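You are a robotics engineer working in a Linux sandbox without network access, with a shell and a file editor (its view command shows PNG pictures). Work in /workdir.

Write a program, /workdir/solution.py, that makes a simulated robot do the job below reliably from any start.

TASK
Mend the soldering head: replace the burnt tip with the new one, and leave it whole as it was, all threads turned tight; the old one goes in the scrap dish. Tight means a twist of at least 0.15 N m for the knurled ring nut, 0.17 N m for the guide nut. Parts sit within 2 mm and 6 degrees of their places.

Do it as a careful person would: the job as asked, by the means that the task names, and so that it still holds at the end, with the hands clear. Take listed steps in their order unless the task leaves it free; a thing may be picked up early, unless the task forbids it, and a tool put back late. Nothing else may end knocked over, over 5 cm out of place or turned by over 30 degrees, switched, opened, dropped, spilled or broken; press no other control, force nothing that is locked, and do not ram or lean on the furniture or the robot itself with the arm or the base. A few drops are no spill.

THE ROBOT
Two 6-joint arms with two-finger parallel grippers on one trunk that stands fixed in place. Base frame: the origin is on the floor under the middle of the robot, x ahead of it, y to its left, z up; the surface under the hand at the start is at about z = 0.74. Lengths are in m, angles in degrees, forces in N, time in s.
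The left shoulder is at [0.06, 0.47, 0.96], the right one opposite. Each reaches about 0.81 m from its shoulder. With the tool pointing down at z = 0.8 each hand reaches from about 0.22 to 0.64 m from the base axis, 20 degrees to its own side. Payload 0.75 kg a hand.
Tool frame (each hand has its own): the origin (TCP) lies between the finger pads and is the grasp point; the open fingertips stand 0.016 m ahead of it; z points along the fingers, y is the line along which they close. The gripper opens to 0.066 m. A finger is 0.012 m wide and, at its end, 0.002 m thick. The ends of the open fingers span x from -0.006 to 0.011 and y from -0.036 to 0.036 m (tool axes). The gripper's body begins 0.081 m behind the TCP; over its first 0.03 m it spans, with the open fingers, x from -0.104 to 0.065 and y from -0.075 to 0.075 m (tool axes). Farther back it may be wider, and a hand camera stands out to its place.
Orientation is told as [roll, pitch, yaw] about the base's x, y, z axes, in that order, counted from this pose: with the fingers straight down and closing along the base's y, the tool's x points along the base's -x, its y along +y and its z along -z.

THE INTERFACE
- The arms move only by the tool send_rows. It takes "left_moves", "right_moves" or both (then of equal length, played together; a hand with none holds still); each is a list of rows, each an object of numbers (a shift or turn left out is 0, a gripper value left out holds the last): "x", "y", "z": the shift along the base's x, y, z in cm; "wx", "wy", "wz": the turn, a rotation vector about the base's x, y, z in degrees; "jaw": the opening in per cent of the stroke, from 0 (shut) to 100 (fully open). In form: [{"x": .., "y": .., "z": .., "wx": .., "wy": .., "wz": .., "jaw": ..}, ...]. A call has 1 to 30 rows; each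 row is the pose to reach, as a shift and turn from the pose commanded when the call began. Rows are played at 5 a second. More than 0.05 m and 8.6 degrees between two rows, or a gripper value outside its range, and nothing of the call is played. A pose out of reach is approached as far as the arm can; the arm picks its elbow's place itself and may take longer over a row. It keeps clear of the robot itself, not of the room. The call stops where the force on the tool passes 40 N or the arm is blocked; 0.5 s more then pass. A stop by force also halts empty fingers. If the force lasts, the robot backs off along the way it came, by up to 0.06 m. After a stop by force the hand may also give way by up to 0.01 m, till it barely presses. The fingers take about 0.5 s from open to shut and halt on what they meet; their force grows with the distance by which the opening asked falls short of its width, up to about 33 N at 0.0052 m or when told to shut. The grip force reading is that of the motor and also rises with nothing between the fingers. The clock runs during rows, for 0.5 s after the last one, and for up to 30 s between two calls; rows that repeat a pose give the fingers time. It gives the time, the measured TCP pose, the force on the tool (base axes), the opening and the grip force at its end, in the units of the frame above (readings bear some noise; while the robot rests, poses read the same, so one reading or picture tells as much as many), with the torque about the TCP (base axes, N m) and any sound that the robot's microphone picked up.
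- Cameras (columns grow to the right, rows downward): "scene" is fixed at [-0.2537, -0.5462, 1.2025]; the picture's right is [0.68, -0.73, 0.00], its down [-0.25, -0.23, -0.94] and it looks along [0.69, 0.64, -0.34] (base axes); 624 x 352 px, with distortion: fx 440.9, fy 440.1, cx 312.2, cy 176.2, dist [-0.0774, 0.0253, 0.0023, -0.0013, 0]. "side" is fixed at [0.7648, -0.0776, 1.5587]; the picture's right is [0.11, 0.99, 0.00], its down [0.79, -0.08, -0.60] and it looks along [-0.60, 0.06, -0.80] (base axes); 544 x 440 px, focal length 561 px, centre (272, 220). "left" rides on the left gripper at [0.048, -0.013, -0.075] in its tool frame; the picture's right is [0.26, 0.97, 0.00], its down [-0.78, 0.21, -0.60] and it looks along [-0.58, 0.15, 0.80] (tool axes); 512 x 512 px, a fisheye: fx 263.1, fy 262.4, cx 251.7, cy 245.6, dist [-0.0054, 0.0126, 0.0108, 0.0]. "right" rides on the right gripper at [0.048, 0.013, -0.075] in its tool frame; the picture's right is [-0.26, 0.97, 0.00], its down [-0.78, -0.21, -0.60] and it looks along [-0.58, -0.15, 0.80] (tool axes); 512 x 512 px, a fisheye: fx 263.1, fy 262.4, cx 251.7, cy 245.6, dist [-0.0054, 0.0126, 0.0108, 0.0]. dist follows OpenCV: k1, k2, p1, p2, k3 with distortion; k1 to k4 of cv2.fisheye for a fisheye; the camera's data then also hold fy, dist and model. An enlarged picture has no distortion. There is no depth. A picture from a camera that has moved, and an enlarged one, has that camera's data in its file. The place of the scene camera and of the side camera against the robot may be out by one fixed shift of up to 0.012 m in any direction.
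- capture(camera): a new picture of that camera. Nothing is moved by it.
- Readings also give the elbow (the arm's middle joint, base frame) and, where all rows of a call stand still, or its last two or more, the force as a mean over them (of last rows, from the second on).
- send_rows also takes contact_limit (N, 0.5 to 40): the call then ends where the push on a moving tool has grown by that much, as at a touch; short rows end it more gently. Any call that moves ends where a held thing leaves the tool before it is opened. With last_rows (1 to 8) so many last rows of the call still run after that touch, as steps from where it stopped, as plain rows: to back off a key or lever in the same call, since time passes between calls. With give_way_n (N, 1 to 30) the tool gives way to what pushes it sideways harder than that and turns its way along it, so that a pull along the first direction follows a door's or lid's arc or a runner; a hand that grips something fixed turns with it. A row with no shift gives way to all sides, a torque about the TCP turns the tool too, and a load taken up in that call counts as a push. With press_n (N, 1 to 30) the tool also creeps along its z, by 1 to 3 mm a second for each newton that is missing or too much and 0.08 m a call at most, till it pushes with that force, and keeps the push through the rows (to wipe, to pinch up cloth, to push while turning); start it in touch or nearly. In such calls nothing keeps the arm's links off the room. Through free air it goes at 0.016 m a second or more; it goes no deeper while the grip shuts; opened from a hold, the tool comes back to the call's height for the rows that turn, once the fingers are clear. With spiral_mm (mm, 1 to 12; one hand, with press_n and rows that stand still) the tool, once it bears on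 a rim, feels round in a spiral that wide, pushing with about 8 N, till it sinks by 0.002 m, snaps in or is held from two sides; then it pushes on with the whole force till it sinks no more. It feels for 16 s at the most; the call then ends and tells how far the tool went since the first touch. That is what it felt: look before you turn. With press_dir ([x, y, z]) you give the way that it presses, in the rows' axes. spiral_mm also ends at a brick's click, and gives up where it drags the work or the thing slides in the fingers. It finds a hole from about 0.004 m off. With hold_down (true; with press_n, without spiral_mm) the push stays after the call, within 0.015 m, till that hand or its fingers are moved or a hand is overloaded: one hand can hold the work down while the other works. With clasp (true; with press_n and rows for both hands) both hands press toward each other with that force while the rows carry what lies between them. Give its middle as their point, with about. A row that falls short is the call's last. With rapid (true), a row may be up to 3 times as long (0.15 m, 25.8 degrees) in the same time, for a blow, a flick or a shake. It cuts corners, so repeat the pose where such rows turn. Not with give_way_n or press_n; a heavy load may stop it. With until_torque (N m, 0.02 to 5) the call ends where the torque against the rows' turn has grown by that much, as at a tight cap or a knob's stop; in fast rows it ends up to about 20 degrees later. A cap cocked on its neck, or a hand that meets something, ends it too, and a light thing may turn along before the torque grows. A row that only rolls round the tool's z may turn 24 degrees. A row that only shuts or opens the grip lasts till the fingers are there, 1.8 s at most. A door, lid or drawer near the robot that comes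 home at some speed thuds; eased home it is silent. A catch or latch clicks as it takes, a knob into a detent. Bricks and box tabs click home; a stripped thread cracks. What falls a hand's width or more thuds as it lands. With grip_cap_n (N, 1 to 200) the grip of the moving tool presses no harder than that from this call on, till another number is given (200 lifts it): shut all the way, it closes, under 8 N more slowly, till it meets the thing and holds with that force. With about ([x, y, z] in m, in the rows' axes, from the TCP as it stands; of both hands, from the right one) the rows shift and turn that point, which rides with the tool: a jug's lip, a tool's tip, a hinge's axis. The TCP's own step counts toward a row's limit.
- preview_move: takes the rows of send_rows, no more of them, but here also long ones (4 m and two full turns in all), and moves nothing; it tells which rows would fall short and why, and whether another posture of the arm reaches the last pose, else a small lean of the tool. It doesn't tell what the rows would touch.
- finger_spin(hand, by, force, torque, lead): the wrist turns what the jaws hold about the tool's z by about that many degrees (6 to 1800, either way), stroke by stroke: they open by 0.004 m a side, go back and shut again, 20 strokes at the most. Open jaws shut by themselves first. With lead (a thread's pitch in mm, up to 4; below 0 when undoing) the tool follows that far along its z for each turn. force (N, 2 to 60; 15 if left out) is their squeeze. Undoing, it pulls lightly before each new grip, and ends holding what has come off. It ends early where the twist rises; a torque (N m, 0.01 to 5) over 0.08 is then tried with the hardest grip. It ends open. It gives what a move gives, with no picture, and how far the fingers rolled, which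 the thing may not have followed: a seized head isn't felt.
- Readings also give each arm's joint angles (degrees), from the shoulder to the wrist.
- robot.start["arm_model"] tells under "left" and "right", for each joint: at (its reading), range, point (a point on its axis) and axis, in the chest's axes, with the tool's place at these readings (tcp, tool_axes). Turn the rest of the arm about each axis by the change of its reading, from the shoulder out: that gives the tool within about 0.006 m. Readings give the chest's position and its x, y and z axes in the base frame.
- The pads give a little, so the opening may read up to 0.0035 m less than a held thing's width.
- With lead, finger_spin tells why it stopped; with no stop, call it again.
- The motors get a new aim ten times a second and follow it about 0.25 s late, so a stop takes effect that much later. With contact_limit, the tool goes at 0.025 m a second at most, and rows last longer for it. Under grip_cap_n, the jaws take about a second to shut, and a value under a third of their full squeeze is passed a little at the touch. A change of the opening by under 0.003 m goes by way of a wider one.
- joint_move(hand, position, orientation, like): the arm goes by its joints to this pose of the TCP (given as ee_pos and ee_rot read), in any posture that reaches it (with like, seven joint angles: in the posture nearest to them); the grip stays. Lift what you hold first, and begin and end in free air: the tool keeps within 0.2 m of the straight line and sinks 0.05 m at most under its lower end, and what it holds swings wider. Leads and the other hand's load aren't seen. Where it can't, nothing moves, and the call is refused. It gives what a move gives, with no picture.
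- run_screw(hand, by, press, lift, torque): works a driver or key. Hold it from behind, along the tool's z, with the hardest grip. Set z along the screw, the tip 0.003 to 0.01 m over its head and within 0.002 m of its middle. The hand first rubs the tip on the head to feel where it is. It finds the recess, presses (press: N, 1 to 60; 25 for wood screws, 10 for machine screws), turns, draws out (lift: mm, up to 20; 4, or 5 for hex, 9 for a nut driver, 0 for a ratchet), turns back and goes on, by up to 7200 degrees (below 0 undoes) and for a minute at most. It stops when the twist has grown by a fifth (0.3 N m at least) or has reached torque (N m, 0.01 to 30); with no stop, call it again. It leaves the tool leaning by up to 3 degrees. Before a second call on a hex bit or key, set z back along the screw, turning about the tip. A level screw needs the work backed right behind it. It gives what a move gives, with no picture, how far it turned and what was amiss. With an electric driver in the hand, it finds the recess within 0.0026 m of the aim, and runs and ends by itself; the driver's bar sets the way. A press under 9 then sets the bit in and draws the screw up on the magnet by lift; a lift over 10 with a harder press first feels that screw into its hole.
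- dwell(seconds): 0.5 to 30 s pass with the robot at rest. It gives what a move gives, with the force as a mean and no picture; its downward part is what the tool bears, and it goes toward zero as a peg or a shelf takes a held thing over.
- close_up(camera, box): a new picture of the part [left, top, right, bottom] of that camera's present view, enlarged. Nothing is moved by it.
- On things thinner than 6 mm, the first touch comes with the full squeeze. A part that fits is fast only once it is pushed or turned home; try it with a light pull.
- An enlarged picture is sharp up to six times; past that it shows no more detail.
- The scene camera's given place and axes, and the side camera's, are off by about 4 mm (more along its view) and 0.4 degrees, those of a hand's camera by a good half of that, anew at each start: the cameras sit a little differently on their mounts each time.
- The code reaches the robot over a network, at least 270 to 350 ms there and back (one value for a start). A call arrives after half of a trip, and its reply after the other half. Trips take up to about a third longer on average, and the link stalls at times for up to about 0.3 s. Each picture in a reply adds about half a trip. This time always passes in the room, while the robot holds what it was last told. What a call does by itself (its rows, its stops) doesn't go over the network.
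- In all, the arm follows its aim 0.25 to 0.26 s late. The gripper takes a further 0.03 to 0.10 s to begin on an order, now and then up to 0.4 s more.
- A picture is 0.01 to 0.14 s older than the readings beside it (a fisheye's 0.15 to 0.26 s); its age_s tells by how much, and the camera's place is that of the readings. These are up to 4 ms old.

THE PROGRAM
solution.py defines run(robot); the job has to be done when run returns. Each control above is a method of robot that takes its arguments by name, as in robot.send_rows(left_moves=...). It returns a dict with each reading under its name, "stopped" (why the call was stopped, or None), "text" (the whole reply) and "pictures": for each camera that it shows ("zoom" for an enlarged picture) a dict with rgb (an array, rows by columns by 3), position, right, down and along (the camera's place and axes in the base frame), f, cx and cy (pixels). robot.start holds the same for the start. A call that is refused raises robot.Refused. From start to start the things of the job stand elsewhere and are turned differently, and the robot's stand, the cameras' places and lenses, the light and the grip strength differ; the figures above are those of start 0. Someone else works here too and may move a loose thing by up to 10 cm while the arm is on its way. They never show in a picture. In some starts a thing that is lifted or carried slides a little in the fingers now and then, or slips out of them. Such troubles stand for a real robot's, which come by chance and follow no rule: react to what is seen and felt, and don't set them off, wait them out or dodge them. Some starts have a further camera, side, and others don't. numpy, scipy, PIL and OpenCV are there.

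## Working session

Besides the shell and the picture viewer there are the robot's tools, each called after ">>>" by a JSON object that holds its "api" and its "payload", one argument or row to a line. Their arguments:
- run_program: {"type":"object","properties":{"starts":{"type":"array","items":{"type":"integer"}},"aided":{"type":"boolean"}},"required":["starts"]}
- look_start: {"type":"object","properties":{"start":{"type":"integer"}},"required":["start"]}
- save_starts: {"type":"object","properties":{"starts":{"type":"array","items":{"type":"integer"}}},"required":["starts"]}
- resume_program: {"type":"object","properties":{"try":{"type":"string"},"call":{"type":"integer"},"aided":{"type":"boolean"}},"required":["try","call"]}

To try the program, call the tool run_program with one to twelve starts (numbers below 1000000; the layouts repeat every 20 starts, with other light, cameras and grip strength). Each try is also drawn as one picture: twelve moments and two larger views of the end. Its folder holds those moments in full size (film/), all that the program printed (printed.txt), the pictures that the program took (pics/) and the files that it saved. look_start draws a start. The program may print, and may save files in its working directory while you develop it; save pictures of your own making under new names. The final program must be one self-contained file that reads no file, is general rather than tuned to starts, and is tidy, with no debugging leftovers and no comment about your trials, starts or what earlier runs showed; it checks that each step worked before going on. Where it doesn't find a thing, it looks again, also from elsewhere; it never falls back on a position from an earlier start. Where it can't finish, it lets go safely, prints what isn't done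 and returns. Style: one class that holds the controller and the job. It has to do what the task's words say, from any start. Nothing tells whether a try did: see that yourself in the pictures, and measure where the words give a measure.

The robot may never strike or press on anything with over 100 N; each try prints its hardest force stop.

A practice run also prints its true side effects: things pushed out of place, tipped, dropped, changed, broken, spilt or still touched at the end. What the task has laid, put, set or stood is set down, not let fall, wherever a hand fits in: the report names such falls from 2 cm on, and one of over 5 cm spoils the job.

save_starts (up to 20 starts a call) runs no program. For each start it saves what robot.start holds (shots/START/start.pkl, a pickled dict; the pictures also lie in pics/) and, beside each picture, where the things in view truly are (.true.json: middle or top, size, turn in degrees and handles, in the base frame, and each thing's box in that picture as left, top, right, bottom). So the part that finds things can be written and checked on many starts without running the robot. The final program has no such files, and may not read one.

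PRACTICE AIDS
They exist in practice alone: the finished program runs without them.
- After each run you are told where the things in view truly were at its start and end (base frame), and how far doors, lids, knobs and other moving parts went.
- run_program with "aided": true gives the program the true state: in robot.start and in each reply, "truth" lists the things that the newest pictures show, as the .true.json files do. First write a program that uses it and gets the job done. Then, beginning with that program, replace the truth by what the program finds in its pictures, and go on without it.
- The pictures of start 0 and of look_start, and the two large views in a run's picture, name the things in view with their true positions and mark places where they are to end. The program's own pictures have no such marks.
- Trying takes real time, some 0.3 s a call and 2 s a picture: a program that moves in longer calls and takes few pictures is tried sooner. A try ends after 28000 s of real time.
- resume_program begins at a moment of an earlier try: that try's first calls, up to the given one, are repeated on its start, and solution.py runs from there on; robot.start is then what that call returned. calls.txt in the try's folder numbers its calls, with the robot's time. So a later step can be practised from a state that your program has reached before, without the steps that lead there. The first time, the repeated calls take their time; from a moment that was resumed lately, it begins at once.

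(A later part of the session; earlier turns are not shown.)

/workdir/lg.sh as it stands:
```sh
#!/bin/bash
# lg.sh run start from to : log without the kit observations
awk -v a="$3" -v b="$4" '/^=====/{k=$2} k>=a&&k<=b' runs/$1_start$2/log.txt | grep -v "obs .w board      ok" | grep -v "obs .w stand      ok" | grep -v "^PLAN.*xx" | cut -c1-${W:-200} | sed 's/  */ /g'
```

>>> {"api": "run_program", "payload": {
  "starts": [21,23,25,27,28,45,46,47,49,52,53,54],
  "aided": true
}}

```text
start 21: the program ran to its end; ended at 1059 s after 521 calls; force stops 0; side effects: none; picture: runs/032_start21/film.png
truly, at the start (base frame, m): new tip middle [0.45, -0.14, 0.778], turned -90.0 degrees; tip sleeve middle [0.4, 0.04, 0.852], turned -90.0 degrees; wire guide middle [0.4, -0.002, 0.878], turned -90.0 degrees; knurled ring nut middle [0.4, 0.04, 0.833], turned -90.0 degrees; guide nut middle [0.4, -0.03, 0.865], turned -90.0 degrees; burnt tip middle [0.4, 0.04, 0.862], turned -90.0 degrees; scrap dish top [0.435, -0.218, 0.752], turned 25.0 degrees; service stand middle [0.4, 0.04, 0.809], turned -90.0 degrees; brown kit board middle [0.4, 0.02, 0.751], turned -90.0 degrees; scrap dish middle [0.435, -0.218, 0.758], turned 25.0 degrees; soldering head leaflet middle [0.687, -0.016, 0.873], turned -81.0 degrees
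truly, at the end (base frame, m): new tip middle [0.408, 0.028, 0.862], turned -76.0 degrees; tip sleeve middle [0.408, 0.027, 0.852], turned -71.0 degrees; wire guide middle [0.41, -0.015, 0.878], turned -88.0 degrees; knurled ring nut middle [0.408, 0.028, 0.833], turned 110.0 degrees; guide nut middle [0.41, -0.042, 0.865], turned 2.0 degrees; burnt tip middle [0.432, -0.218, 0.757], turned 85.0 degrees; scrap dish top [0.435, -0.218, 0.752], turned 25.0 degrees; scrap dish middle [0.435, -0.218, 0.758], turned 25.0 degrees
fit the new tip: the new tip does not go on
fit the new tip: the new tip does not go on
The head is whole again with its new tip.

start 23: the program ran to its end; ended at 504 s after 220 calls; force stops 0; side effects: none; picture: runs/032_start23/film.png
truly, at the start (base frame, m): new tip middle [0.4, 0.06, 0.778], turned -90.0 degrees; tip sleeve middle [0.35, 0.24, 0.852], turned -90.0 degrees; wire guide middle [0.35, 0.198, 0.878], turned -90.0 degrees; knurled ring nut middle [0.35, 0.24, 0.833], turned -90.0 degrees; guide nut middle [0.35, 0.17, 0.865], turned -90.0 degrees; burnt tip middle [0.35, 0.24, 0.862], turned -90.0 degrees; scrap dish top [0.409, -0.041, 0.752], turned 127.0 degrees; scrap dish middle [0.409, -0.041, 0.758], turned 127.0 degrees; service stand middle [0.35, 0.24, 0.809], turned -90.0 degrees; brown kit board middle [0.35, 0.22, 0.751], turned -90.0 degrees; soldering head leaflet middle [0.636, 0.157, 0.873], turned -99.0 degrees
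truly, at the end (base frame, m): new tip middle [0.4, 0.06, 0.778], turned -90.0 degrees; tip sleeve middle [0.294, 0.434, 0.769], turned -57.0 degrees; wire guide middle [0.352, 0.417, 0.781], turned -90.0 degrees; knurled ring nut middle [0.293, 0.434, 0.759], turned 156.0 degrees; guide nut middle [0.291, 0.384, 0.758], turned 89.0 degrees; burnt tip middle [0.411, 0.454, 0.778], turned -143.0 degrees; scrap dish top [0.409, -0.041, 0.752], turned 127.0 degrees; service stand middle [0.348, 0.237, 0.809], turned -87.0 degrees; brown kit board middle [0.35, 0.22, 0.751], turned -90.0 degrees; soldering head leaflet middle [0.636, 0.157, 0.873], turned -99.0 degrees
scrap the burnt tip: the scrap dish is not where it was
scrap the burnt tip: the scrap dish is not where it was
scrap the burnt tip: the scrap dish is not where it was
scrap the burnt tip: the scrap dish is not where it was
scrap the burnt tip: the scrap dish is not where it was
scrap the burnt tip: the scrap dish is not where it was
Not done: scrap the burnt tip; fit the new tip; fit the sleeve and the ring nut; tighten the ring nut; fit the wire guide; fit the guide nut; tighten the guide nut

start 25: the program ran to its end; ended at 978 s after 448 calls; force stops 0; side effects: none; picture: runs/032_start25/film.png
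truly, at the start (base frame, m): new tip middle [0.45, -0.09, 0.778], turned -90.0 degrees; tip sleeve middle [0.4, 0.09, 0.852], turned -90.0 degrees; wire guide middle [0.4, 0.048, 0.878], turned -90.0 degrees; knurled ring nut middle [0.4, 0.09, 0.833], turned -90.0 degrees; guide nut middle [0.4, 0.02, 0.865], turned -90.0 degrees; burnt tip middle [0.4, 0.09, 0.862], turned -90.0 degrees; scrap dish top [0.371, -0.079, 0.752], turned 75.0 degrees; scrap dish middle [0.371, -0.079, 0.758], turned 75.0 degrees; service stand middle [0.4, 0.09, 0.809], turned -90.0 degrees; brown kit board middle [0.4, 0.07, 0.751], turned -90.0 degrees
truly, at the end (base frame, m): new tip middle [0.398, 0.088, 0.862], turned -75.0 degrees; tip sleeve middle [0.398, 0.088, 0.852], turned -104.0 degrees; wire guide middle [0.398, 0.046, 0.878], turned -91.0 degrees; knurled ring nut middle [0.398, 0.088, 0.833], turned 93.0 degrees; guide nut middle [0.398, 0.018, 0.865], turned 24.0 degrees; burnt tip middle [0.366, -0.078, 0.757], turned -141.0 degrees; scrap dish top [0.371, -0.079, 0.752], turned 75.0 degrees; soldering head leaflet middle [0.667, 0.134, 0.873], turned -92.0 degrees; service stand middle [0.398, 0.088, 0.809], turned -90.0 degrees; scrap dish middle [0.371, -0.079, 0.758], turned 75.0 degrees
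take off the sleeve and the ring nut: the burnt tip came along in the sleeve
The head is whole again with its new tip.

start 27: the program ran to its end; ended at 959 s after 464 calls; force stops 0; side effects: none; picture: runs/032_start27/film.png
truly, at the start (base frame, m): new tip middle [0.45, 0.01, 0.778], turned -90.0 degrees; tip sleeve middle [0.4, 0.19, 0.852], turned -90.0 degrees; wire guide middle [0.4, 0.148, 0.878], turned -90.0 degrees; knurled ring nut middle [0.4, 0.19, 0.833], turned -90.0 degrees; guide nut middle [0.4, 0.12, 0.865], turned -90.0 degrees; burnt tip middle [0.4, 0.19, 0.862], turned -90.0 degrees; scrap dish top [0.434, -0.064, 0.752], turned 9.0 degrees; scrap dish middle [0.434, -0.064, 0.758], turned 9.0 degrees; service stand middle [0.4, 0.19, 0.809], turned -90.0 degrees; brown kit board middle [0.4, 0.17, 0.751], turned -90.0 degrees; soldering head leaflet middle [0.679, 0.164, 0.873], turned -103.0 degrees
truly, at the end (base frame, m): new tip middle [0.397, 0.188, 0.862], turned -91.0 degrees; tip sleeve middle [0.397, 0.188, 0.852], turned -87.0 degrees; wire guide middle [0.396, 0.145, 0.878], turned -91.0 degrees; knurled ring nut middle [0.397, 0.188, 0.833], turned 69.0 degrees; guide nut middle [0.395, 0.118, 0.865], turned 51.0 degrees; burnt tip middle [0.431, -0.059, 0.757], turned -132.0 degrees; scrap dish top [0.434, -0.064, 0.752], turned 9.0 degrees; service stand middle [0.397, 0.188, 0.809], turned -91.0 degrees; brown kit board middle [0.4, 0.17, 0.751], turned -90.0 degrees; soldering head leaflet middle [0.679, 0.164, 0.873], turned -103.0 degrees
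scrap the burnt tip: the scrap dish is not where it was
scrap the burnt tip: the scrap dish is not where it was
scrap the burnt tip: the scrap dish is not where it was
The head is whole again with its new tip.

start 28: the program ran to its end; ended at 884 s after 437 calls; force stops 0; side effects: none; picture: runs/032_start28/film.png
truly, at the start (base frame, m): new tip middle [0.4, -0.04, 0.778], turned -90.0 degrees; tip sleeve middle [0.35, 0.14, 0.852], turned -90.0 degrees; wire guide middle [0.35, 0.098, 0.878], turned -90.0 degrees; knurled ring nut middle [0.35, 0.14, 0.833], turned -90.0 degrees; guide nut middle [0.35, 0.07, 0.865], turned -90.0 degrees; burnt tip middle [0.35, 0.14, 0.862], turned -90.0 degrees; scrap dish top [0.4, -0.138, 0.752], turned 88.0 degrees; scrap dish middle [0.4, -0.138, 0.758], turned 88.0 degrees; service stand middle [0.35, 0.14, 0.809], turned -90.0 degrees; brown kit board middle [0.35, 0.12, 0.751], turned -90.0 degrees; soldering head leaflet middle [0.6, 0.072, 0.873], turned -86.0 degrees
truly, at the end (base frame, m): new tip middle [0.346, 0.138, 0.862], turned -79.0 degrees; tip sleeve middle [0.346, 0.138, 0.852], turned -85.0 degrees; wire guide middle [0.346, 0.096, 0.878], turned -91.0 degrees; knurled ring nut middle [0.347, 0.138, 0.833], turned 100.0 degrees; guide nut middle [0.346, 0.068, 0.865], turned 24.0 degrees; burnt tip middle [0.387, -0.143, 0.757], turned -146.0 degrees; scrap dish top [0.4, -0.138, 0.752], turned 88.0 degrees; service stand middle [0.347, 0.138, 0.809], turned -90.0 degrees; scrap dish middle [0.4, -0.138, 0.758], turned 88.0 degrees; brown kit board middle [0.35, 0.12, 0.751], turned -90.0 degrees; soldering head leaflet middle [0.6, 0.072, 0.873], turned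 -86.0 degrees
The head is whole again with its new tip.

start 45: the program ran to its end; ended at 1019 s after 497 calls; force stops 0; side effects: none; picture: runs/032_start45/film.png
truly, at the start (base frame, m): new tip middle [0.45, -0.09, 0.778], turned -90.0 degrees; tip sleeve middle [0.4, 0.09, 0.852], turned -90.0 degrees; wire guide middle [0.4, 0.048, 0.878], turned -90.0 degrees; knurled ring nut middle [0.4, 0.09, 0.833], turned -90.0 degrees; guide nut middle [0.4, 0.02, 0.865], turned -90.0 degrees; burnt tip middle [0.4, 0.09, 0.862], turned -90.0 degrees; scrap dish top [0.371, -0.079, 0.752], turned 75.0 degrees; service stand middle [0.4, 0.09, 0.809], turned -90.0 degrees; brown kit board middle [0.4, 0.07, 0.751], turned -90.0 degrees; scrap dish middle [0.371, -0.079, 0.758], turned 75.0 degrees; soldering head leaflet middle [0.667, 0.134, 0.873], turned -92.0 degrees
truly, at the end (base frame, m): new tip middle [0.395, 0.089, 0.862], turned -75.0 degrees; tip sleeve middle [0.395, 0.089, 0.852], turned -86.0 degrees; wire guide middle [0.394, 0.047, 0.878], turned -90.0 degrees; knurled ring nut middle [0.395, 0.089, 0.833], turned 117.0 degrees; guide nut middle [0.394, 0.019, 0.865], turned 42.0 degrees; burnt tip middle [0.374, -0.083, 0.757], turned -146.0 degrees; scrap dish top [0.371, -0.079, 0.752], turned 75.0 degrees; service stand middle [0.395, 0.089, 0.809], turned -91.0 degrees; soldering head leaflet middle [0.667, 0.134, 0.873], turned -92.0 degrees; scrap dish middle [0.371, -0.079, 0.758], turned 75.0 degrees
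scrap the burnt tip: the scrap dish is not where it was
fit the guide nut: the guide nut is not where it was
The head is whole again with its new tip.

start 46: the program ran to its end; ended at 932 s after 422 calls; force stops 0; side effects: none; picture: runs/032_start46/film.png
truly, at the start (base frame, m): new tip middle [0.45, 0.01, 0.778], turned -90.0 degrees; tip sleeve middle [0.4, 0.19, 0.852], turned -90.0 degrees; wire guide middle [0.4, 0.148, 0.878], turned -90.0 degrees; knurled ring nut middle [0.4, 0.19, 0.833], turned -90.0 degrees; guide nut middle [0.4, 0.12, 0.865], turned -90.0 degrees; burnt tip middle [0.4, 0.19, 0.862], turned -90.0 degrees; scrap dish top [0.355, 0.005, 0.752], turned -90.0 degrees; scrap dish middle [0.355, 0.005, 0.758], turned -90.0 degrees; service stand middle [0.4, 0.19, 0.809], turned -90.0 degrees; brown kit board middle [0.4, 0.17, 0.751], turned -90.0 degrees; soldering head leaflet middle [0.667, 0.091, 0.873], turned -85.0 degrees
truly, at the end (base frame, m): new tip middle [0.395, 0.187, 0.862], turned -91.0 degrees; tip sleeve middle [0.395, 0.187, 0.852], turned -88.0 degrees; wire guide middle [0.393, 0.145, 0.878], turned -92.0 degrees; knurled ring nut middle [0.395, 0.187, 0.833], turned 130.0 degrees; guide nut middle [0.392, 0.117, 0.865], turned 35.0 degrees; burnt tip middle [0.349, 0.001, 0.757], turned -51.0 degrees; scrap dish top [0.355, 0.005, 0.752], turned -90.0 degrees; service stand middle [0.395, 0.187, 0.809], turned -92.0 degrees; brown kit board middle [0.4, 0.17, 0.751], turned -90.0 degrees
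The head is whole again with its new tip.

start 47: the program ran to its end; ended at 917 s after 415 calls; force stops 0; side effects: none; picture: runs/032_start47/film.png
truly, at the start (base frame, m): new tip middle [0.45, 0.01, 0.778], turned -90.0 degrees; tip sleeve middle [0.4, 0.19, 0.852], turned -90.0 degrees; wire guide middle [0.4, 0.148, 0.878], turned -90.0 degrees; knurled ring nut middle [0.4, 0.19, 0.833], turned -90.0 degrees; guide nut middle [0.4, 0.12, 0.865], turned -90.0 degrees; burnt tip middle [0.4, 0.19, 0.862], turned -90.0 degrees; scrap dish top [0.434, -0.064, 0.752], turned 9.0 degrees; service stand middle [0.4, 0.19, 0.809], turned -90.0 degrees; brown kit board middle [0.4, 0.17, 0.751], turned -90.0 degrees; scrap dish middle [0.434, -0.064, 0.758], turned 9.0 degrees; soldering head leaflet middle [0.679, 0.164, 0.873], turned -103.0 degrees
truly, at the end (base frame, m): new tip middle [0.398, 0.189, 0.862], turned -90.0 degrees; tip sleeve middle [0.398, 0.189, 0.852], turned -86.0 degrees; wire guide middle [0.398, 0.146, 0.878], turned -90.0 degrees; knurled ring nut middle [0.399, 0.189, 0.833], turned 129.0 degrees; guide nut middle [0.398, 0.119, 0.865], turned 35.0 degrees; burnt tip middle [0.429, -0.061, 0.757], turned -127.0 degrees; scrap dish top [0.434, -0.064, 0.752], turned 9.0 degrees; service stand middle [0.399, 0.189, 0.809], turned -91.0 degrees; brown kit board middle [0.4, 0.17, 0.751], turned -90.0 degrees; soldering head leaflet middle [0.679, 0.164, 0.873], turned -103.0 degrees
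The head is whole again with its new tip.

start 49: the program ran to its end; ended at 995 s after 467 calls; force stops 0; side effects: none; picture: runs/032_start49/film.png
truly, at the start (base frame, m): new tip middle [0.45, -0.09, 0.778], turned -90.0 degrees; tip sleeve middle [0.4, 0.09, 0.852], turned -90.0 degrees; wire guide middle [0.4, 0.048, 0.878], turned -90.0 degrees; knurled ring nut middle [0.4, 0.09, 0.833], turned -90.0 degrees; guide nut middle [0.4, 0.02, 0.865], turned -90.0 degrees; burnt tip middle [0.4, 0.09, 0.862], turned -90.0 degrees; scrap dish top [0.365, -0.137, 0.752], turned 38.0 degrees; service stand middle [0.4, 0.09, 0.809], turned -90.0 degrees; scrap dish middle [0.365, -0.137, 0.758], turned 38.0 degrees; brown kit board middle [0.4, 0.07, 0.751], turned -90.0 degrees; soldering head leaflet middle [0.625, 0.127, 0.873], turned -91.0 degrees
truly, at the end (base frame, m): new tip middle [0.398, 0.088, 0.862], turned -65.0 degrees; tip sleeve middle [0.398, 0.088, 0.852], turned -85.0 degrees; wire guide middle [0.398, 0.045, 0.878], turned -91.0 degrees; knurled ring nut middle [0.398, 0.088, 0.833], turned 115.0 degrees; guide nut middle [0.397, 0.018, 0.865], turned 17.0 degrees; burnt tip middle [0.374, -0.134, 0.757], turned -57.0 degrees; scrap dish top [0.366, -0.137, 0.752], turned 38.0 degrees; scrap dish middle [0.366, -0.137, 0.758], turned 38.0 degrees; soldering head leaflet middle [0.625, 0.127, 0.873], turned -91.0 degrees; service stand middle [0.398, 0.088, 0.809], turned -91.0 degrees; brown kit board middle [0.401, 0.07, 0.751], turned -90.0 degrees
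scrap the burnt tip: the burnt tip is not seen where it was set down
fit the new tip: the new tip does not go on
fit the new tip: the new tip does not go on
The head is whole again with its new tip.

start 52: the program ran to its end; ended at 968 s after 471 calls; force stops 0; side effects: none; picture: runs/032_start52/film.png
truly, at the start (base frame, m): new tip middle [0.45, -0.09, 0.778], turned -90.0 degrees; tip sleeve middle [0.4, 0.09, 0.852], turned -90.0 degrees; wire guide middle [0.4, 0.048, 0.878], turned -90.0 degrees; knurled ring nut middle [0.4, 0.09, 0.833], turned -90.0 degrees; guide nut middle [0.4, 0.02, 0.865], turned -90.0 degrees; burnt tip middle [0.4, 0.09, 0.862], turned -90.0 degrees; scrap dish top [0.355, -0.095, 0.752], turned -90.0 degrees; scrap dish middle [0.355, -0.095, 0.758], turned -90.0 degrees; service stand middle [0.4, 0.09, 0.809], turned -90.0 degrees; brown kit board middle [0.4, 0.07, 0.751], turned -90.0 degrees; soldering head leaflet middle [0.705, 0.022, 0.873], turned -99.0 degrees
truly, at the end (base frame, m): new tip middle [0.395, 0.088, 0.862], turned -75.0 degrees; tip sleeve middle [0.395, 0.088, 0.852], turned -87.0 degrees; wire guide middle [0.396, 0.046, 0.878], turned -89.0 degrees; knurled ring nut middle [0.395, 0.088, 0.833], turned -61.0 degrees; guide nut middle [0.397, 0.018, 0.865], turned -33.0 degrees; burnt tip middle [0.351, -0.087, 0.757], turned 41.0 degrees; scrap dish top [0.355, -0.095, 0.752], turned -90.0 degrees; service stand middle [0.395, 0.088, 0.809], turned -89.0 degrees; scrap dish middle [0.355, -0.095, 0.758], turned -90.0 degrees
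scrap the burnt tip: the burnt tip is not seen where it was set down
scrap the burnt tip: no arm can take the burnt tip
scrap the burnt tip: no arm can take the burnt tip
scrap the burnt tip: no arm can take the burnt tip
scrap the burnt tip: no arm can take the burnt tip
scrap the burnt tip: no arm can take the burnt tip
Not done: scrap the burnt tip

start 53: the program ran to its end; ended at 931 s after 455 calls; force stops 0; side effects: none; picture: runs/032_start53/film.png
truly, at the start (base frame, m): new tip middle [0.45, -0.09, 0.778], turned -90.0 degrees; tip sleeve middle [0.4, 0.09, 0.852], turned -90.0 degrees; wire guide middle [0.4, 0.048, 0.878], turned -90.0 degrees; knurled ring nut middle [0.4, 0.09, 0.833], turned -90.0 degrees; guide nut middle [0.4, 0.02, 0.865], turned -90.0 degrees; burnt tip middle [0.4, 0.09, 0.862], turned -90.0 degrees; scrap dish top [0.365, -0.113, 0.752], turned -164.0 degrees; service stand middle [0.4, 0.09, 0.809], turned -90.0 degrees; scrap dish middle [0.365, -0.113, 0.758], turned -164.0 degrees; brown kit board middle [0.4, 0.07, 0.751], turned -90.0 degrees; soldering head leaflet middle [0.689, 0.072, 0.873], turned -89.0 degrees
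truly, at the end (base frame, m): new tip middle [0.388, 0.086, 0.862], turned -79.0 degrees; tip sleeve middle [0.388, 0.086, 0.852], turned -92.0 degrees; wire guide middle [0.384, 0.044, 0.878], turned -94.0 degrees; knurled ring nut middle [0.388, 0.086, 0.833], turned 112.0 degrees; guide nut middle [0.382, 0.016, 0.865], turned 20.0 degrees; burnt tip middle [0.371, -0.113, 0.757], turned -84.0 degrees; scrap dish top [0.365, -0.113, 0.752], turned -164.0 degrees; scrap dish middle [0.365, -0.113, 0.758], turned -164.0 degrees; service stand middle [0.388, 0.086, 0.809], turned -95.0 degrees
The head is whole again with its new tip.

start 54: the program ran to its end; ended at 912 s after 412 calls; force stops 0; side effects: none; picture: runs/032_start54/film.png
truly, at the start (base frame, m): new tip middle [0.45, 0.01, 0.778], turned -90.0 degrees; tip sleeve middle [0.4, 0.19, 0.852], turned -90.0 degrees; wire guide middle [0.4, 0.148, 0.878], turned -90.0 degrees; knurled ring nut middle [0.4, 0.19, 0.833], turned -90.0 degrees; guide nut middle [0.4, 0.12, 0.865], turned -90.0 degrees; burnt tip middle [0.4, 0.19, 0.862], turned -90.0 degrees; scrap dish top [0.355, 0.005, 0.752], turned -90.0 degrees; scrap dish middle [0.355, 0.005, 0.758], turned -90.0 degrees; service stand middle [0.4, 0.19, 0.809], turned -90.0 degrees; brown kit board middle [0.4, 0.17, 0.751], turned -90.0 degrees; soldering head leaflet middle [0.654, 0.208, 0.873], turned -97.0 degrees
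truly, at the end (base frame, m): new tip middle [0.392, 0.187, 0.862], turned -93.0 degrees; tip sleeve middle [0.392, 0.187, 0.852], turned -91.0 degrees; wire guide middle [0.389, 0.145, 0.878], turned -95.0 degrees; knurled ring nut middle [0.393, 0.187, 0.833], turned 124.0 degrees; guide nut middle [0.387, 0.117, 0.865], turned 19.0 degrees; burnt tip middle [0.35, 0.011, 0.757], turned 50.0 degrees; scrap dish top [0.355, 0.005, 0.752], turned -90.0 degrees; service stand middle [0.393, 0.187, 0.809], turned -95.0 degrees; soldering head leaflet middle [0.654, 0.208, 0.873], turned -97.0 degrees; brown kit board middle [0.4, 0.17, 0.751], turned -90.0 degrees
The head is whole again with its new tip.
```

```bash
cd /workdir && ./lg.sh 032 23 6 6 | head -120
```

```text
===== 6 scrap the burnt tip
PLAN burnt tip ('left', 'lean 35', 'scrap dish', array([-15.56, 15.56, 7.28]), 'tilt 60') 0.0s
 156 glide l tcp [-48.85 192.43 942.69] z [ 0.4 -0.18] hd -14.7 gap 26.4 F [-0.1 -0.4 0. ] M [-0.04 -0.09 0.01] q [ 9. -18. 132. 1. 64. -5.] g 0.1
 miss [-0.09 -0.12 -1.06]
 157 sweep l tcp [ 2.63 -8.95 937.69] z [-24.65 22.03] hd -42.0 gap 26.4 F [-2.1 2.2 -0.4] M [-0.11 -0.12 0.02] q [ 40. 30. 77. -0. 107. -1.] g 0.1
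 159 glide l tcp [ 2.57 -8.68 912.38] z [-24.43 22.05] hd -42.0 gap 24.0 F [-1.4 0.9 -0.4] M [ 0. -0.05 0.01] q [ 40. 32. 80. -0. 103. -1.] g 0.1
 miss [0.54 0.2 1.44]
 161 obs lz burnt tip ok ag 0.76 n 47 sur 0.3 [-0.01 0.1 0.01 0.01 0.03 0. ] 0.0s [ -2.1 -3.73 862. ] z [0. 0.] yaw -41.9 TRUE[161] [ -2. -3. 862.] yaw -88.0 tilt 0
 161 settle 1.5 calls 0 [ 0.33 0.03 -2.09 -0.13 0.03 0.14] -> [ 0.33 0.03 -2.09 -0.13 0.03 0.14]
 162 glide l tcp [ 3.51 -8.83 871.83] z [-24.36 21.9 ] hd -42.1 gap 24.0 F [-1. 0. 0.4] M [0.02 0. 0. ] q [40. 35. 82. -0. 97. -1.] g 0.1
 miss [-0.38 0.4 1.02]
 162 settle 0.6 calls 0 [-0.38 0.4 1.02 0.14 0.05 0.17] -> [-0.38 0.4 1.02 0.14 0.05 0.17]
 163 gap l tcp [ 3.21 -9.12 871.83] z [-24.39 21.86] hd -42.2 gap 7.9 F [-0.7 1.6 -0.3] M [-0.01 0.03 0.03] q [40. 35. 82. -0. 97. -1.] g 33.4
 164 glide l tcp [ 3.52 -9.15 878.69] z [-24.85 22.2 ] hd -42.3 gap 7.9 F [ 6. -6. -0.9] M [ 0.15 0.1 -0.02] q [40. 35. 81. -0. 98. -1.] g 32.8
 miss [-0.23 -0.03 5.07]
 165 glide l tcp [ 3.99 -9.87 902.62] z [-24.49 21.87] hd -42.2 gap 7.9 F [ 4.9 -3.9 0.6] M [0.08 0.11 0.04] q [ 40. 33. 80. -0. 101. -1.] g 33.1
 miss [-0.76 0.76 2.6 ]
 166 glide l tcp [ 3.76 -9.11 973.88] z [-24.55 21.94] hd -42.3 gap 7.9 F [ 0.4 -0.5 -1.6] M [ 0. 0.07 -0.01] q [ 40. 28. 73. -0. 112. -2.] g 33.0
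 miss [ 0.23 -0.77 0.46]
 167 sweep l tcp [ 55.45 -272.08 963.93] z [ 13.69 -19.74] hd -55.1 gap 7.9 F [ 1. -0.6 -1.1] M [-0.12 -0.09 -0.04] q [55. 36. 59. 1. 59. 2.] g 33.4
 168 obs lw stand NO ag 0.00 n 0 sur 0.0 [0. 0. 0. 0. 0. 0.] 0.0s
 168 obs lw scrap dish ok ag 0.64 n 108 sur 0.9 [-0.15 3.26 -0.19 -0.08 -0.15 1.76] 0.1s [ 57.43 -281.02 747.99] z [ 0.01 -0.08] yaw 126.7 TRUE[168] [ 59. -282. 758.] yaw 127.0 tilt 7
 169 glide l tcp [ 51.35 -272.91 808.49] z [ 14.62 -19.38] hd -53.4 gap 7.9 F [ 0.4 -2.2 -0.3] M [0.1 0.01 0. ] q [56. 45. 73. -2. 36. 6.] g 32.6
 miss [ 0.5 -1.47 -0.75]
 170 obs lw stand NO ag 0.00 n 0 sur 0.0 [ 0. -0. 0. 0. 0. 0.] 0.0s
 170 obs lw scrap dish NO ag 0.21 n 218 sur 3.1 [-2.04 -0.2 -1.05 -0.23 -0.16 -0.1 ] 0.0s [ 57.52 -280.76 747.98] z [ 0.01 -0.08] yaw 126.8 TRUE[170] [ 59. -282. 758.] yaw 127.0 tilt 7
!!!!! TROUBLE 170 Trouble('the scrap dish is not where it was') ['<lambda>:1513', 'scrap:1383', 'carry:1343', 'put:1305', 'line_up:1272', 'look_at:1264']
FIND 170 scrap dish
 171 glide l tcp [ 51.74 -270.44 962.15] z [ 14.41 -18.57] hd -53.5 gap 7.9 F [-2.5 4.2 -1.9] M [-0.15 -0.03 0.02] q [56. 35. 59. -1. 60. 5.] g 33.3
 miss [ 0.03 -1.98 4.71]
 172 sweep l tcp [ 55.09 -277.89 973.35] z [ 9.27 -13.44] hd -56.2 gap 7.9 F [-0.1 -0.6 -0.4] M [0.09 0.03 0.03] q [56. 46. 36. 1. 80. 1.] g 33.1
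 173 obs lw stand NO ag 0.00 n 0 sur 0.0 [ 0. -0. 0. 0. 0. 0.] 0.0s
 173 obs lw scrap dish ok ag 0.59 n 124 sur 0.8 [ 2.61 2.21 0.55 -0.02 -0.07 0.16] 0.1s [ 57.49 -280.54 748.02] z [ 0.01 -0.04] yaw 127.0 TRUE[173] [ 59. -282. 758.] yaw 127.0 tilt 7
FOUND 173 scrap dish board [ 57.49 -280.54 748.02] z [ 0.01 -0.04] yaw 127.0 tilt 0 TRUE[173] [ 59. -282. 758.] yaw 127.0 tilt 7
 174 sweep l tcp [ 51.57 -272.74 961.49] z [ 14.35 -18.88] hd -53.6 gap 7.9 F [-0.9 2. -2.8] M [-0.18 -0.04 0.02] q [56. 36. 59. -1. 60. 5.] g 32.8
 175 obs lw stand NO ag 0.00 n 0 sur 0.0 [0. 0. 0. 0. 0. 0.] 0.0s
 175 obs lw scrap dish ok ag 0.64 n 118 sur 0.9 [-0.3 0.12 0.06 -0.12 -0.08 -0.29] 0.0s [ 57.54 -280.69 748.03] z [-0.01 -0.1 ] yaw 126.8 TRUE[175] [ 59. -282. 758.] yaw 127.0 tilt 7
 176 glide l tcp [ 51.26 -274.57 806.11] z [ 14.5 -19.3] hd -53.7 gap 7.9 F [ 3.4 -4.7 -1.4] M [0.08 0.1 0.04] q [56. 46. 72. -1. 36. 6.] g 33.0
 miss [0.85 0.41 1.51]
 177 obs lw stand NO ag 0.00 n 0 sur 0.0 [ 0. -0. 0. 0. 0. 0.] 0.0s
 177 obs lw scrap dish NO ag 0.22 n 227 sur 2.3 [-1.27 -0.4 -0.83 0.01 -0.32 -0.04] 0.1s [ 57.61 -280.63 748.02] z [-0.01 -0.1 ] yaw 126.8 TRUE[177] [ 59. -282. 758.] yaw 127.0 tilt 7
!!!!! TROUBLE 177 Trouble('the scrap dish is not where it was') ['<lambda>:1513', 'scrap:1383', 'carry:1343', 'put:1305', 'line_up:1272', 'look_at:1264']
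FIND 177 scrap dish
 178 glide l tcp [ 52.19 -273.89 964.66] z [ 14.3 -19.09] hd -53.9 gap 7.9 F [ 0.5 -0.7 -1.7] M [-0.04 -0.02 0. ] q [56. 36. 58. -1. 60. 4.] g 32.7
 miss [-0.19 -0.49 2.13]
 179 sweep l tcp [ 56.47 -278.07 974.71] z [ 9.16 -13.62] hd -56.1 gap 7.9 F [-2. 3.2 -1.4] M [-0.03 -0.06 0.04] q [56. 47. 35. 1. 81. 1.] g 33.0
 180 obs lw stand NO ag 0.00 n 0 sur 0.0 [ 0. -0. 0. 0. 0. 0.] 0.0s
 180 obs lw scrap dish ok ag 0.60 n 102 sur 1.3 [ 0.22 2.13 -1.52 -0.05 -0.32 0.15] 0.1s [ 58.53 -282.16 747.95] z [ 0.07 -0.12] yaw 127.0 TRUE[180] [ 59. -282. 758.] yaw 127.0 tilt 7
FOUND 180 scrap dish board [ 58.53 -282.16 747.95] z [ 0.07 -0.12] yaw 127.0 tilt 0 TRUE[180] [ 59. -282. 758.] yaw 127.0 tilt 7
 181 sweep l tcp [ 53.31 -276.26 965.69] z [ 14.48 -19.41] hd -53.5 gap 7.9 F [ 4.1 -6.7 0.5] M [0.08 0.01 0. ] q [56. 36. 57. -1. 60. 5.] g 33.4
 182 obs lw stand NO ag 0.00 n 0 sur 0.0 [ 0. -0. 0. 0. 0. 0.] 0.0s
 182 obs lw scrap dish ok ag 0.62 n 102 sur 1.9 [ 1.23 -0.03 0.2 -0.11 -0.12 -0.12] 0.0s [ 58.17 -281.67 747.94] z [ 0.06 -0.17] yaw 126.9 TRUE[182] [ 59. -282. 758.] yaw 127.0 tilt 7
 183 glide l tcp [ 51.79 -275.28 808.79] z [ 14.32 -19.34] hd -53.4 gap 7.9 F [-0.5 2.4 -1.7] M [-0.11 -0.09 -0.01] q [56. 46. 71. -1. 37. 6.] g 33.1
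 miss [ 1.04 0.09 -1.28]
 184 obs lw stand NO ag 0.00 n 0 sur 0.0 [ 0. -0. 0. 0. 0. 0.] 0.0s
 184 obs lw scrap dish NO ag 0.32 n 220 sur 3.7 [-1.26 -0.17 -0.29 0.07 -0.91 1.02] 0.0s [ 58.18 -281.61 747.94] z [ 0.06 -0.17] yaw 126.9 TRUE[184] [ 59. -282. 758.] yaw 127.0 tilt 7
!!!!! TROUBLE 184 Trouble('the scrap dish is not where it was') ['<lambda>:1513', 'scrap:1383', 'carry:1343', 'put:1305', 'line_up:1272', 'look_at:1264']
FIND 184 scrap dish
 185 glide l tcp [ 52.19 -273.74 965.72] z [ 14.25 -19.09] hd -53.3 gap 7.9 F [-3. 3.8 -2.3] M [-0.05 -0.14 0. ] q [56. 36. 57. -1. 61. 5.] g 32.8
 miss [-0.03 -0.88 1.11]
 186 sweep l tcp [ 56.56 -279.42 974.87] z [ 9.77 -14.54] hd -56.3 gap 7.9 F [-1.4 0.7 -1.3] M [-0.05 -0.07 0.01] q [56. 46. 37. 1. 79. 1.] g 33.2
 187 obs lw stand NO ag 0.00 n 0 sur 0.0 [ 0. -0. 0. 0. 0. 0.] 0.0s
 187 obs lw scrap dish ok ag 0.67 n 98 sur 1.3 [ 0.27 2.23 -1.46 -0.05 -0.34 -0.01] 0.1s [ 58.44 -282.18 747.95] z [ 0.07 -0.13] yaw 126.8 TRUE[187] [ 59. -282. 758.] yaw 127.0 tilt 7
FOUND 187 scrap dish board [ 58.44 -282.18 747.95] z [ 0.07 -0.13] yaw 126.8 tilt 0 TRUE[187] [ 59. -282. 758.] yaw 127.0 tilt 7
 188 sweep l tcp [ 52.58 -276.41 967.07] z [ 14.52 -19.4 ] hd -53.6 gap 7.9 F [-0.5 1.7 -1.6] M [-0.03 -0.08 0.02] q [56. 36. 57. -1. 61. 5.] g 32.9
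 189 obs lw stand NO ag 0.00 n 0 sur 0.0 [ 0. -0. 0. 0. 0. 0.] 0.0s
 189 obs lw scrap dish ok ag 0.64 n 101 sur 1.8 [ 1.18 -0.02 0.37 -0.11 -0.07 -0.12] 0.0s [ 58.09 -281.71 747.95] z [ 0.05 -0.17] yaw 126.8 TRUE[189] [ 59. -282. 758.] yaw 127.0 tilt 7
 190 glide l tcp [ 52.46 -274.98 808.53] z [ 14.42 -19.27] hd -53.4 gap 7.9 F [ 0.6 -0.2 -0.8] M [-0.04 -0.02 0. ] q [56. 46. 71. -1. 37. 6.] g 33.7
 miss [ 0.3 -0.26 -1.04]
 191 obs lw stand NO ag 0.00 n 0 sur 0.0 [ 0. -0. 0. 0. 0. 0.] 0.0s
 191 obs lw scrap dish NO ag 0.33 n 221 sur 3.7 [-1.13 -0.27 -0.26 0.1 -0.94 1.07] 0.1s [ 58.11 -281.65 747.94] z [ 0.06 -0.17] yaw 126.8 TRUE[191] [ 59. -282. 758.] yaw 127.0 tilt 7
!!!!! TROUBLE 191 Trouble('the scrap dish is not where it was') ['<lambda>:1513', 'scrap:1383', 'carry:1343', 'put:1305', 'line_up:1272', 'look_at:1264']
FIND 191 scrap dish
 192 glide l tcp [ 53.03 -274.45 966.35] z [ 14.4 -19.07] hd -53.4 gap 7.9 F [-1.2 2.9 -1.2] M [-0.02 0.03 -0.02] q [56. 36. 57. -1. 61. 5.] g 33.2
 miss [ 0.25 -0.3 0.4 ]
 193 sweep l tcp [ 58.36 -278.83 974.97] z [ 10.08 -14.66] hd -56.2 gap 7.9 F [ 7.2 -7.3 2.4] M [ 0.13 0.12 -0.01] q [56. 46. 36. 1. 79. 1.] g 32.8
 194 obs lw stand NO ag 0.00 n 0 sur 0.0 [ 0. -0. 0. 0. 0. 0.] 0.0s
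 194 obs lw scrap dish ok ag 0.60 n 124 sur 0.7 [ 2.56 2.23 0.41 -0.01 -0.04 -0.03] 0.1s [ 57.47 -280.58 748.01] z [ 0. -0.02] yaw 126.9 TRUE[194] [ 59. -282. 758.] yaw 127.0 tilt 7
FOUND 194 scrap dish board [ 57.47 -280.58 748.01] z [ 0. -0.02] yaw 126.9 tilt 0 TRUE[194] [ 59. -282. 758.] yaw 127.0 tilt 7
 195 sweep l tcp [ 52.07 -274.33 967.75] z [ 14.83 -19.45] hd -53.3 gap 7.9 F [ 2.4 -3.2 0.8] M [0.14 0.07 0.01] q [56. 36. 58. -1. 60. 5.] g 33.1
 196 obs lw stand NO ag 0.00 n 0 sur 0.0 [ 0. -0. 0. 0. 0. 0.] 0.0s
 196 obs lw scrap dish ok ag 0.65 n 102 sur 0.5 [-0.25 0.08 -0.03 -0.05 -0.1 -0.1 ] 0.0s [ 57.49 -280.7 748.02] z [ 0.01 -0.07] yaw 126.8 TRUE[196] [ 59. -282. 758.] yaw 127.0 tilt 7
 197 glide l tcp [ 51.32 -274.14 806.43] z [ 14.3 -19.5] hd -53.9 gap 7.9 F [ 1.2 -1.8 -1.6] M [-0.01 -0.01 0. ] q [56. 46. 71. -1. 37. 5.] g 32.8
 miss [ 0.85 -0.03 1.1 ]
 198 obs lw stand NO ag 0.00 n 0 sur 0.0 [ 0. -0. 0. 0. 0. 0.] 0.0s
 198 obs lw scrap dish NO ag 0.25 n 222 sur 3.5 [-1.47 -0.63 -0.64 -0.34 -0.42 -0.68] 0.0s [ 57.52 -280.68 748.01] z [ 0.02 -0.07] yaw 126.7 TRUE[198] [ 59. -282. 758.] yaw 127.0 tilt 7
!!!!! TROUBLE 198 Trouble('the scrap dish is not where it was') ['<lambda>:1513', 'scrap:1383', 'carry:1343', 'put:1305', 'line_up:1272', 'look_at:1264']
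FIND 198 scrap dish
 199 glide l tcp [ 51.3 -274.14 966.6 ] z [ 14.13 -19.45] hd -53.8 gap 7.9 F [-2. 1.8 -1.1] M [0.08 0.01 0.02] q [56. 36. 57. -0. 61. 4.] g 32.8
 miss [ 0.66 -0.36 0.09]
 200 sweep l tcp [ 56.36 -279.38 975.34] z [ 9.95 -14.7 ] hd -56.1 gap 7.9 F [ 2. -3.2 -0.7] M [-0.04 -0.06 0.05] q [56. 46. 36. 1. 79. 1.] g 32.5
 201 obs lw stand NO ag 0.00 n 0 sur 0.0 [ 0. -0. 0. 0. 0. 0.] 0.0s
 201 obs lw scrap dish ok ag 0.63 n 101 sur 1.2 [ 0.34 2.17 -1.31 -0.07 -0.33 0.4 ] 0.1s [ 58.39 -282.1 747.95] z [ 0.06 -0.13] yaw 126.8 TRUE[201] [ 59. -282. 758.] yaw 127.0 tilt 7
FOUND 201 scrap dish board [ 58.39 -282.1 747.95] z [ 0.06 -0.13] yaw 126.8 tilt 0 TRUE[201] [ 59. -282. 758.] yaw 127.0 tilt 7
 202 sweep l tcp [ 53.52 -275.1 965.23] z [ 14.5 -19.34] hd -53.5 gap 7.9 F [-1.5 2.3 -3.4] M [-0.1 -0.14 0.01] q [56. 37. 57. -1. 61. 5.] g 32.9
 203 obs lw stand NO ag 0.00 n 0 sur 0.0 [ 0. -0. 0. 0. 0. 0.] 0.0s
 203 obs lw scrap dish ok ag 0.58 n 106 sur 1.0 [-0.07 0. -0.78 -0.07 -0.4 -0.01] 0.0s [ 58.27 -282.07 747.93] z [ 0.14 -0.28] yaw 126.8 TRUE[203] [ 59. -282. 758.] yaw 127.0 tilt 7
 204 glide l tcp [ 52.43 -275.37 808. ] z [ 14.3 -19.22] hd -53.2 gap 7.9 F [-0.2 0.1 -0.7] M [ 0.11 0. -0.02] q [56. 46. 70. -1. 38. 6.] g 32.7
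 miss [ 0.6 -0.32 -0.52]
 205 obs lw stand NO ag 0.00 n 0 sur 0.0 [ 0. -0. 0. 0. 0. 0.] 0.0s
 205 obs lw scrap dish NO ag 0.32 n 224 sur 3.1 [-1.14 -0.03 -0.31 0.03 -0.42 1.06] 0.1s [ 58.3 -282.02 747.92] z [ 0.15 -0.28] yaw 126.8 TRUE[205] [ 59. -282. 758.] yaw 127.0 tilt 7
!!!!! TROUBLE 205 Trouble('the scrap dish is not where it was') ['<lambda>:1513', 'scrap:1383', 'carry:1343', 'put:1305', 'line_up:1272', 'look_at:1264']
```

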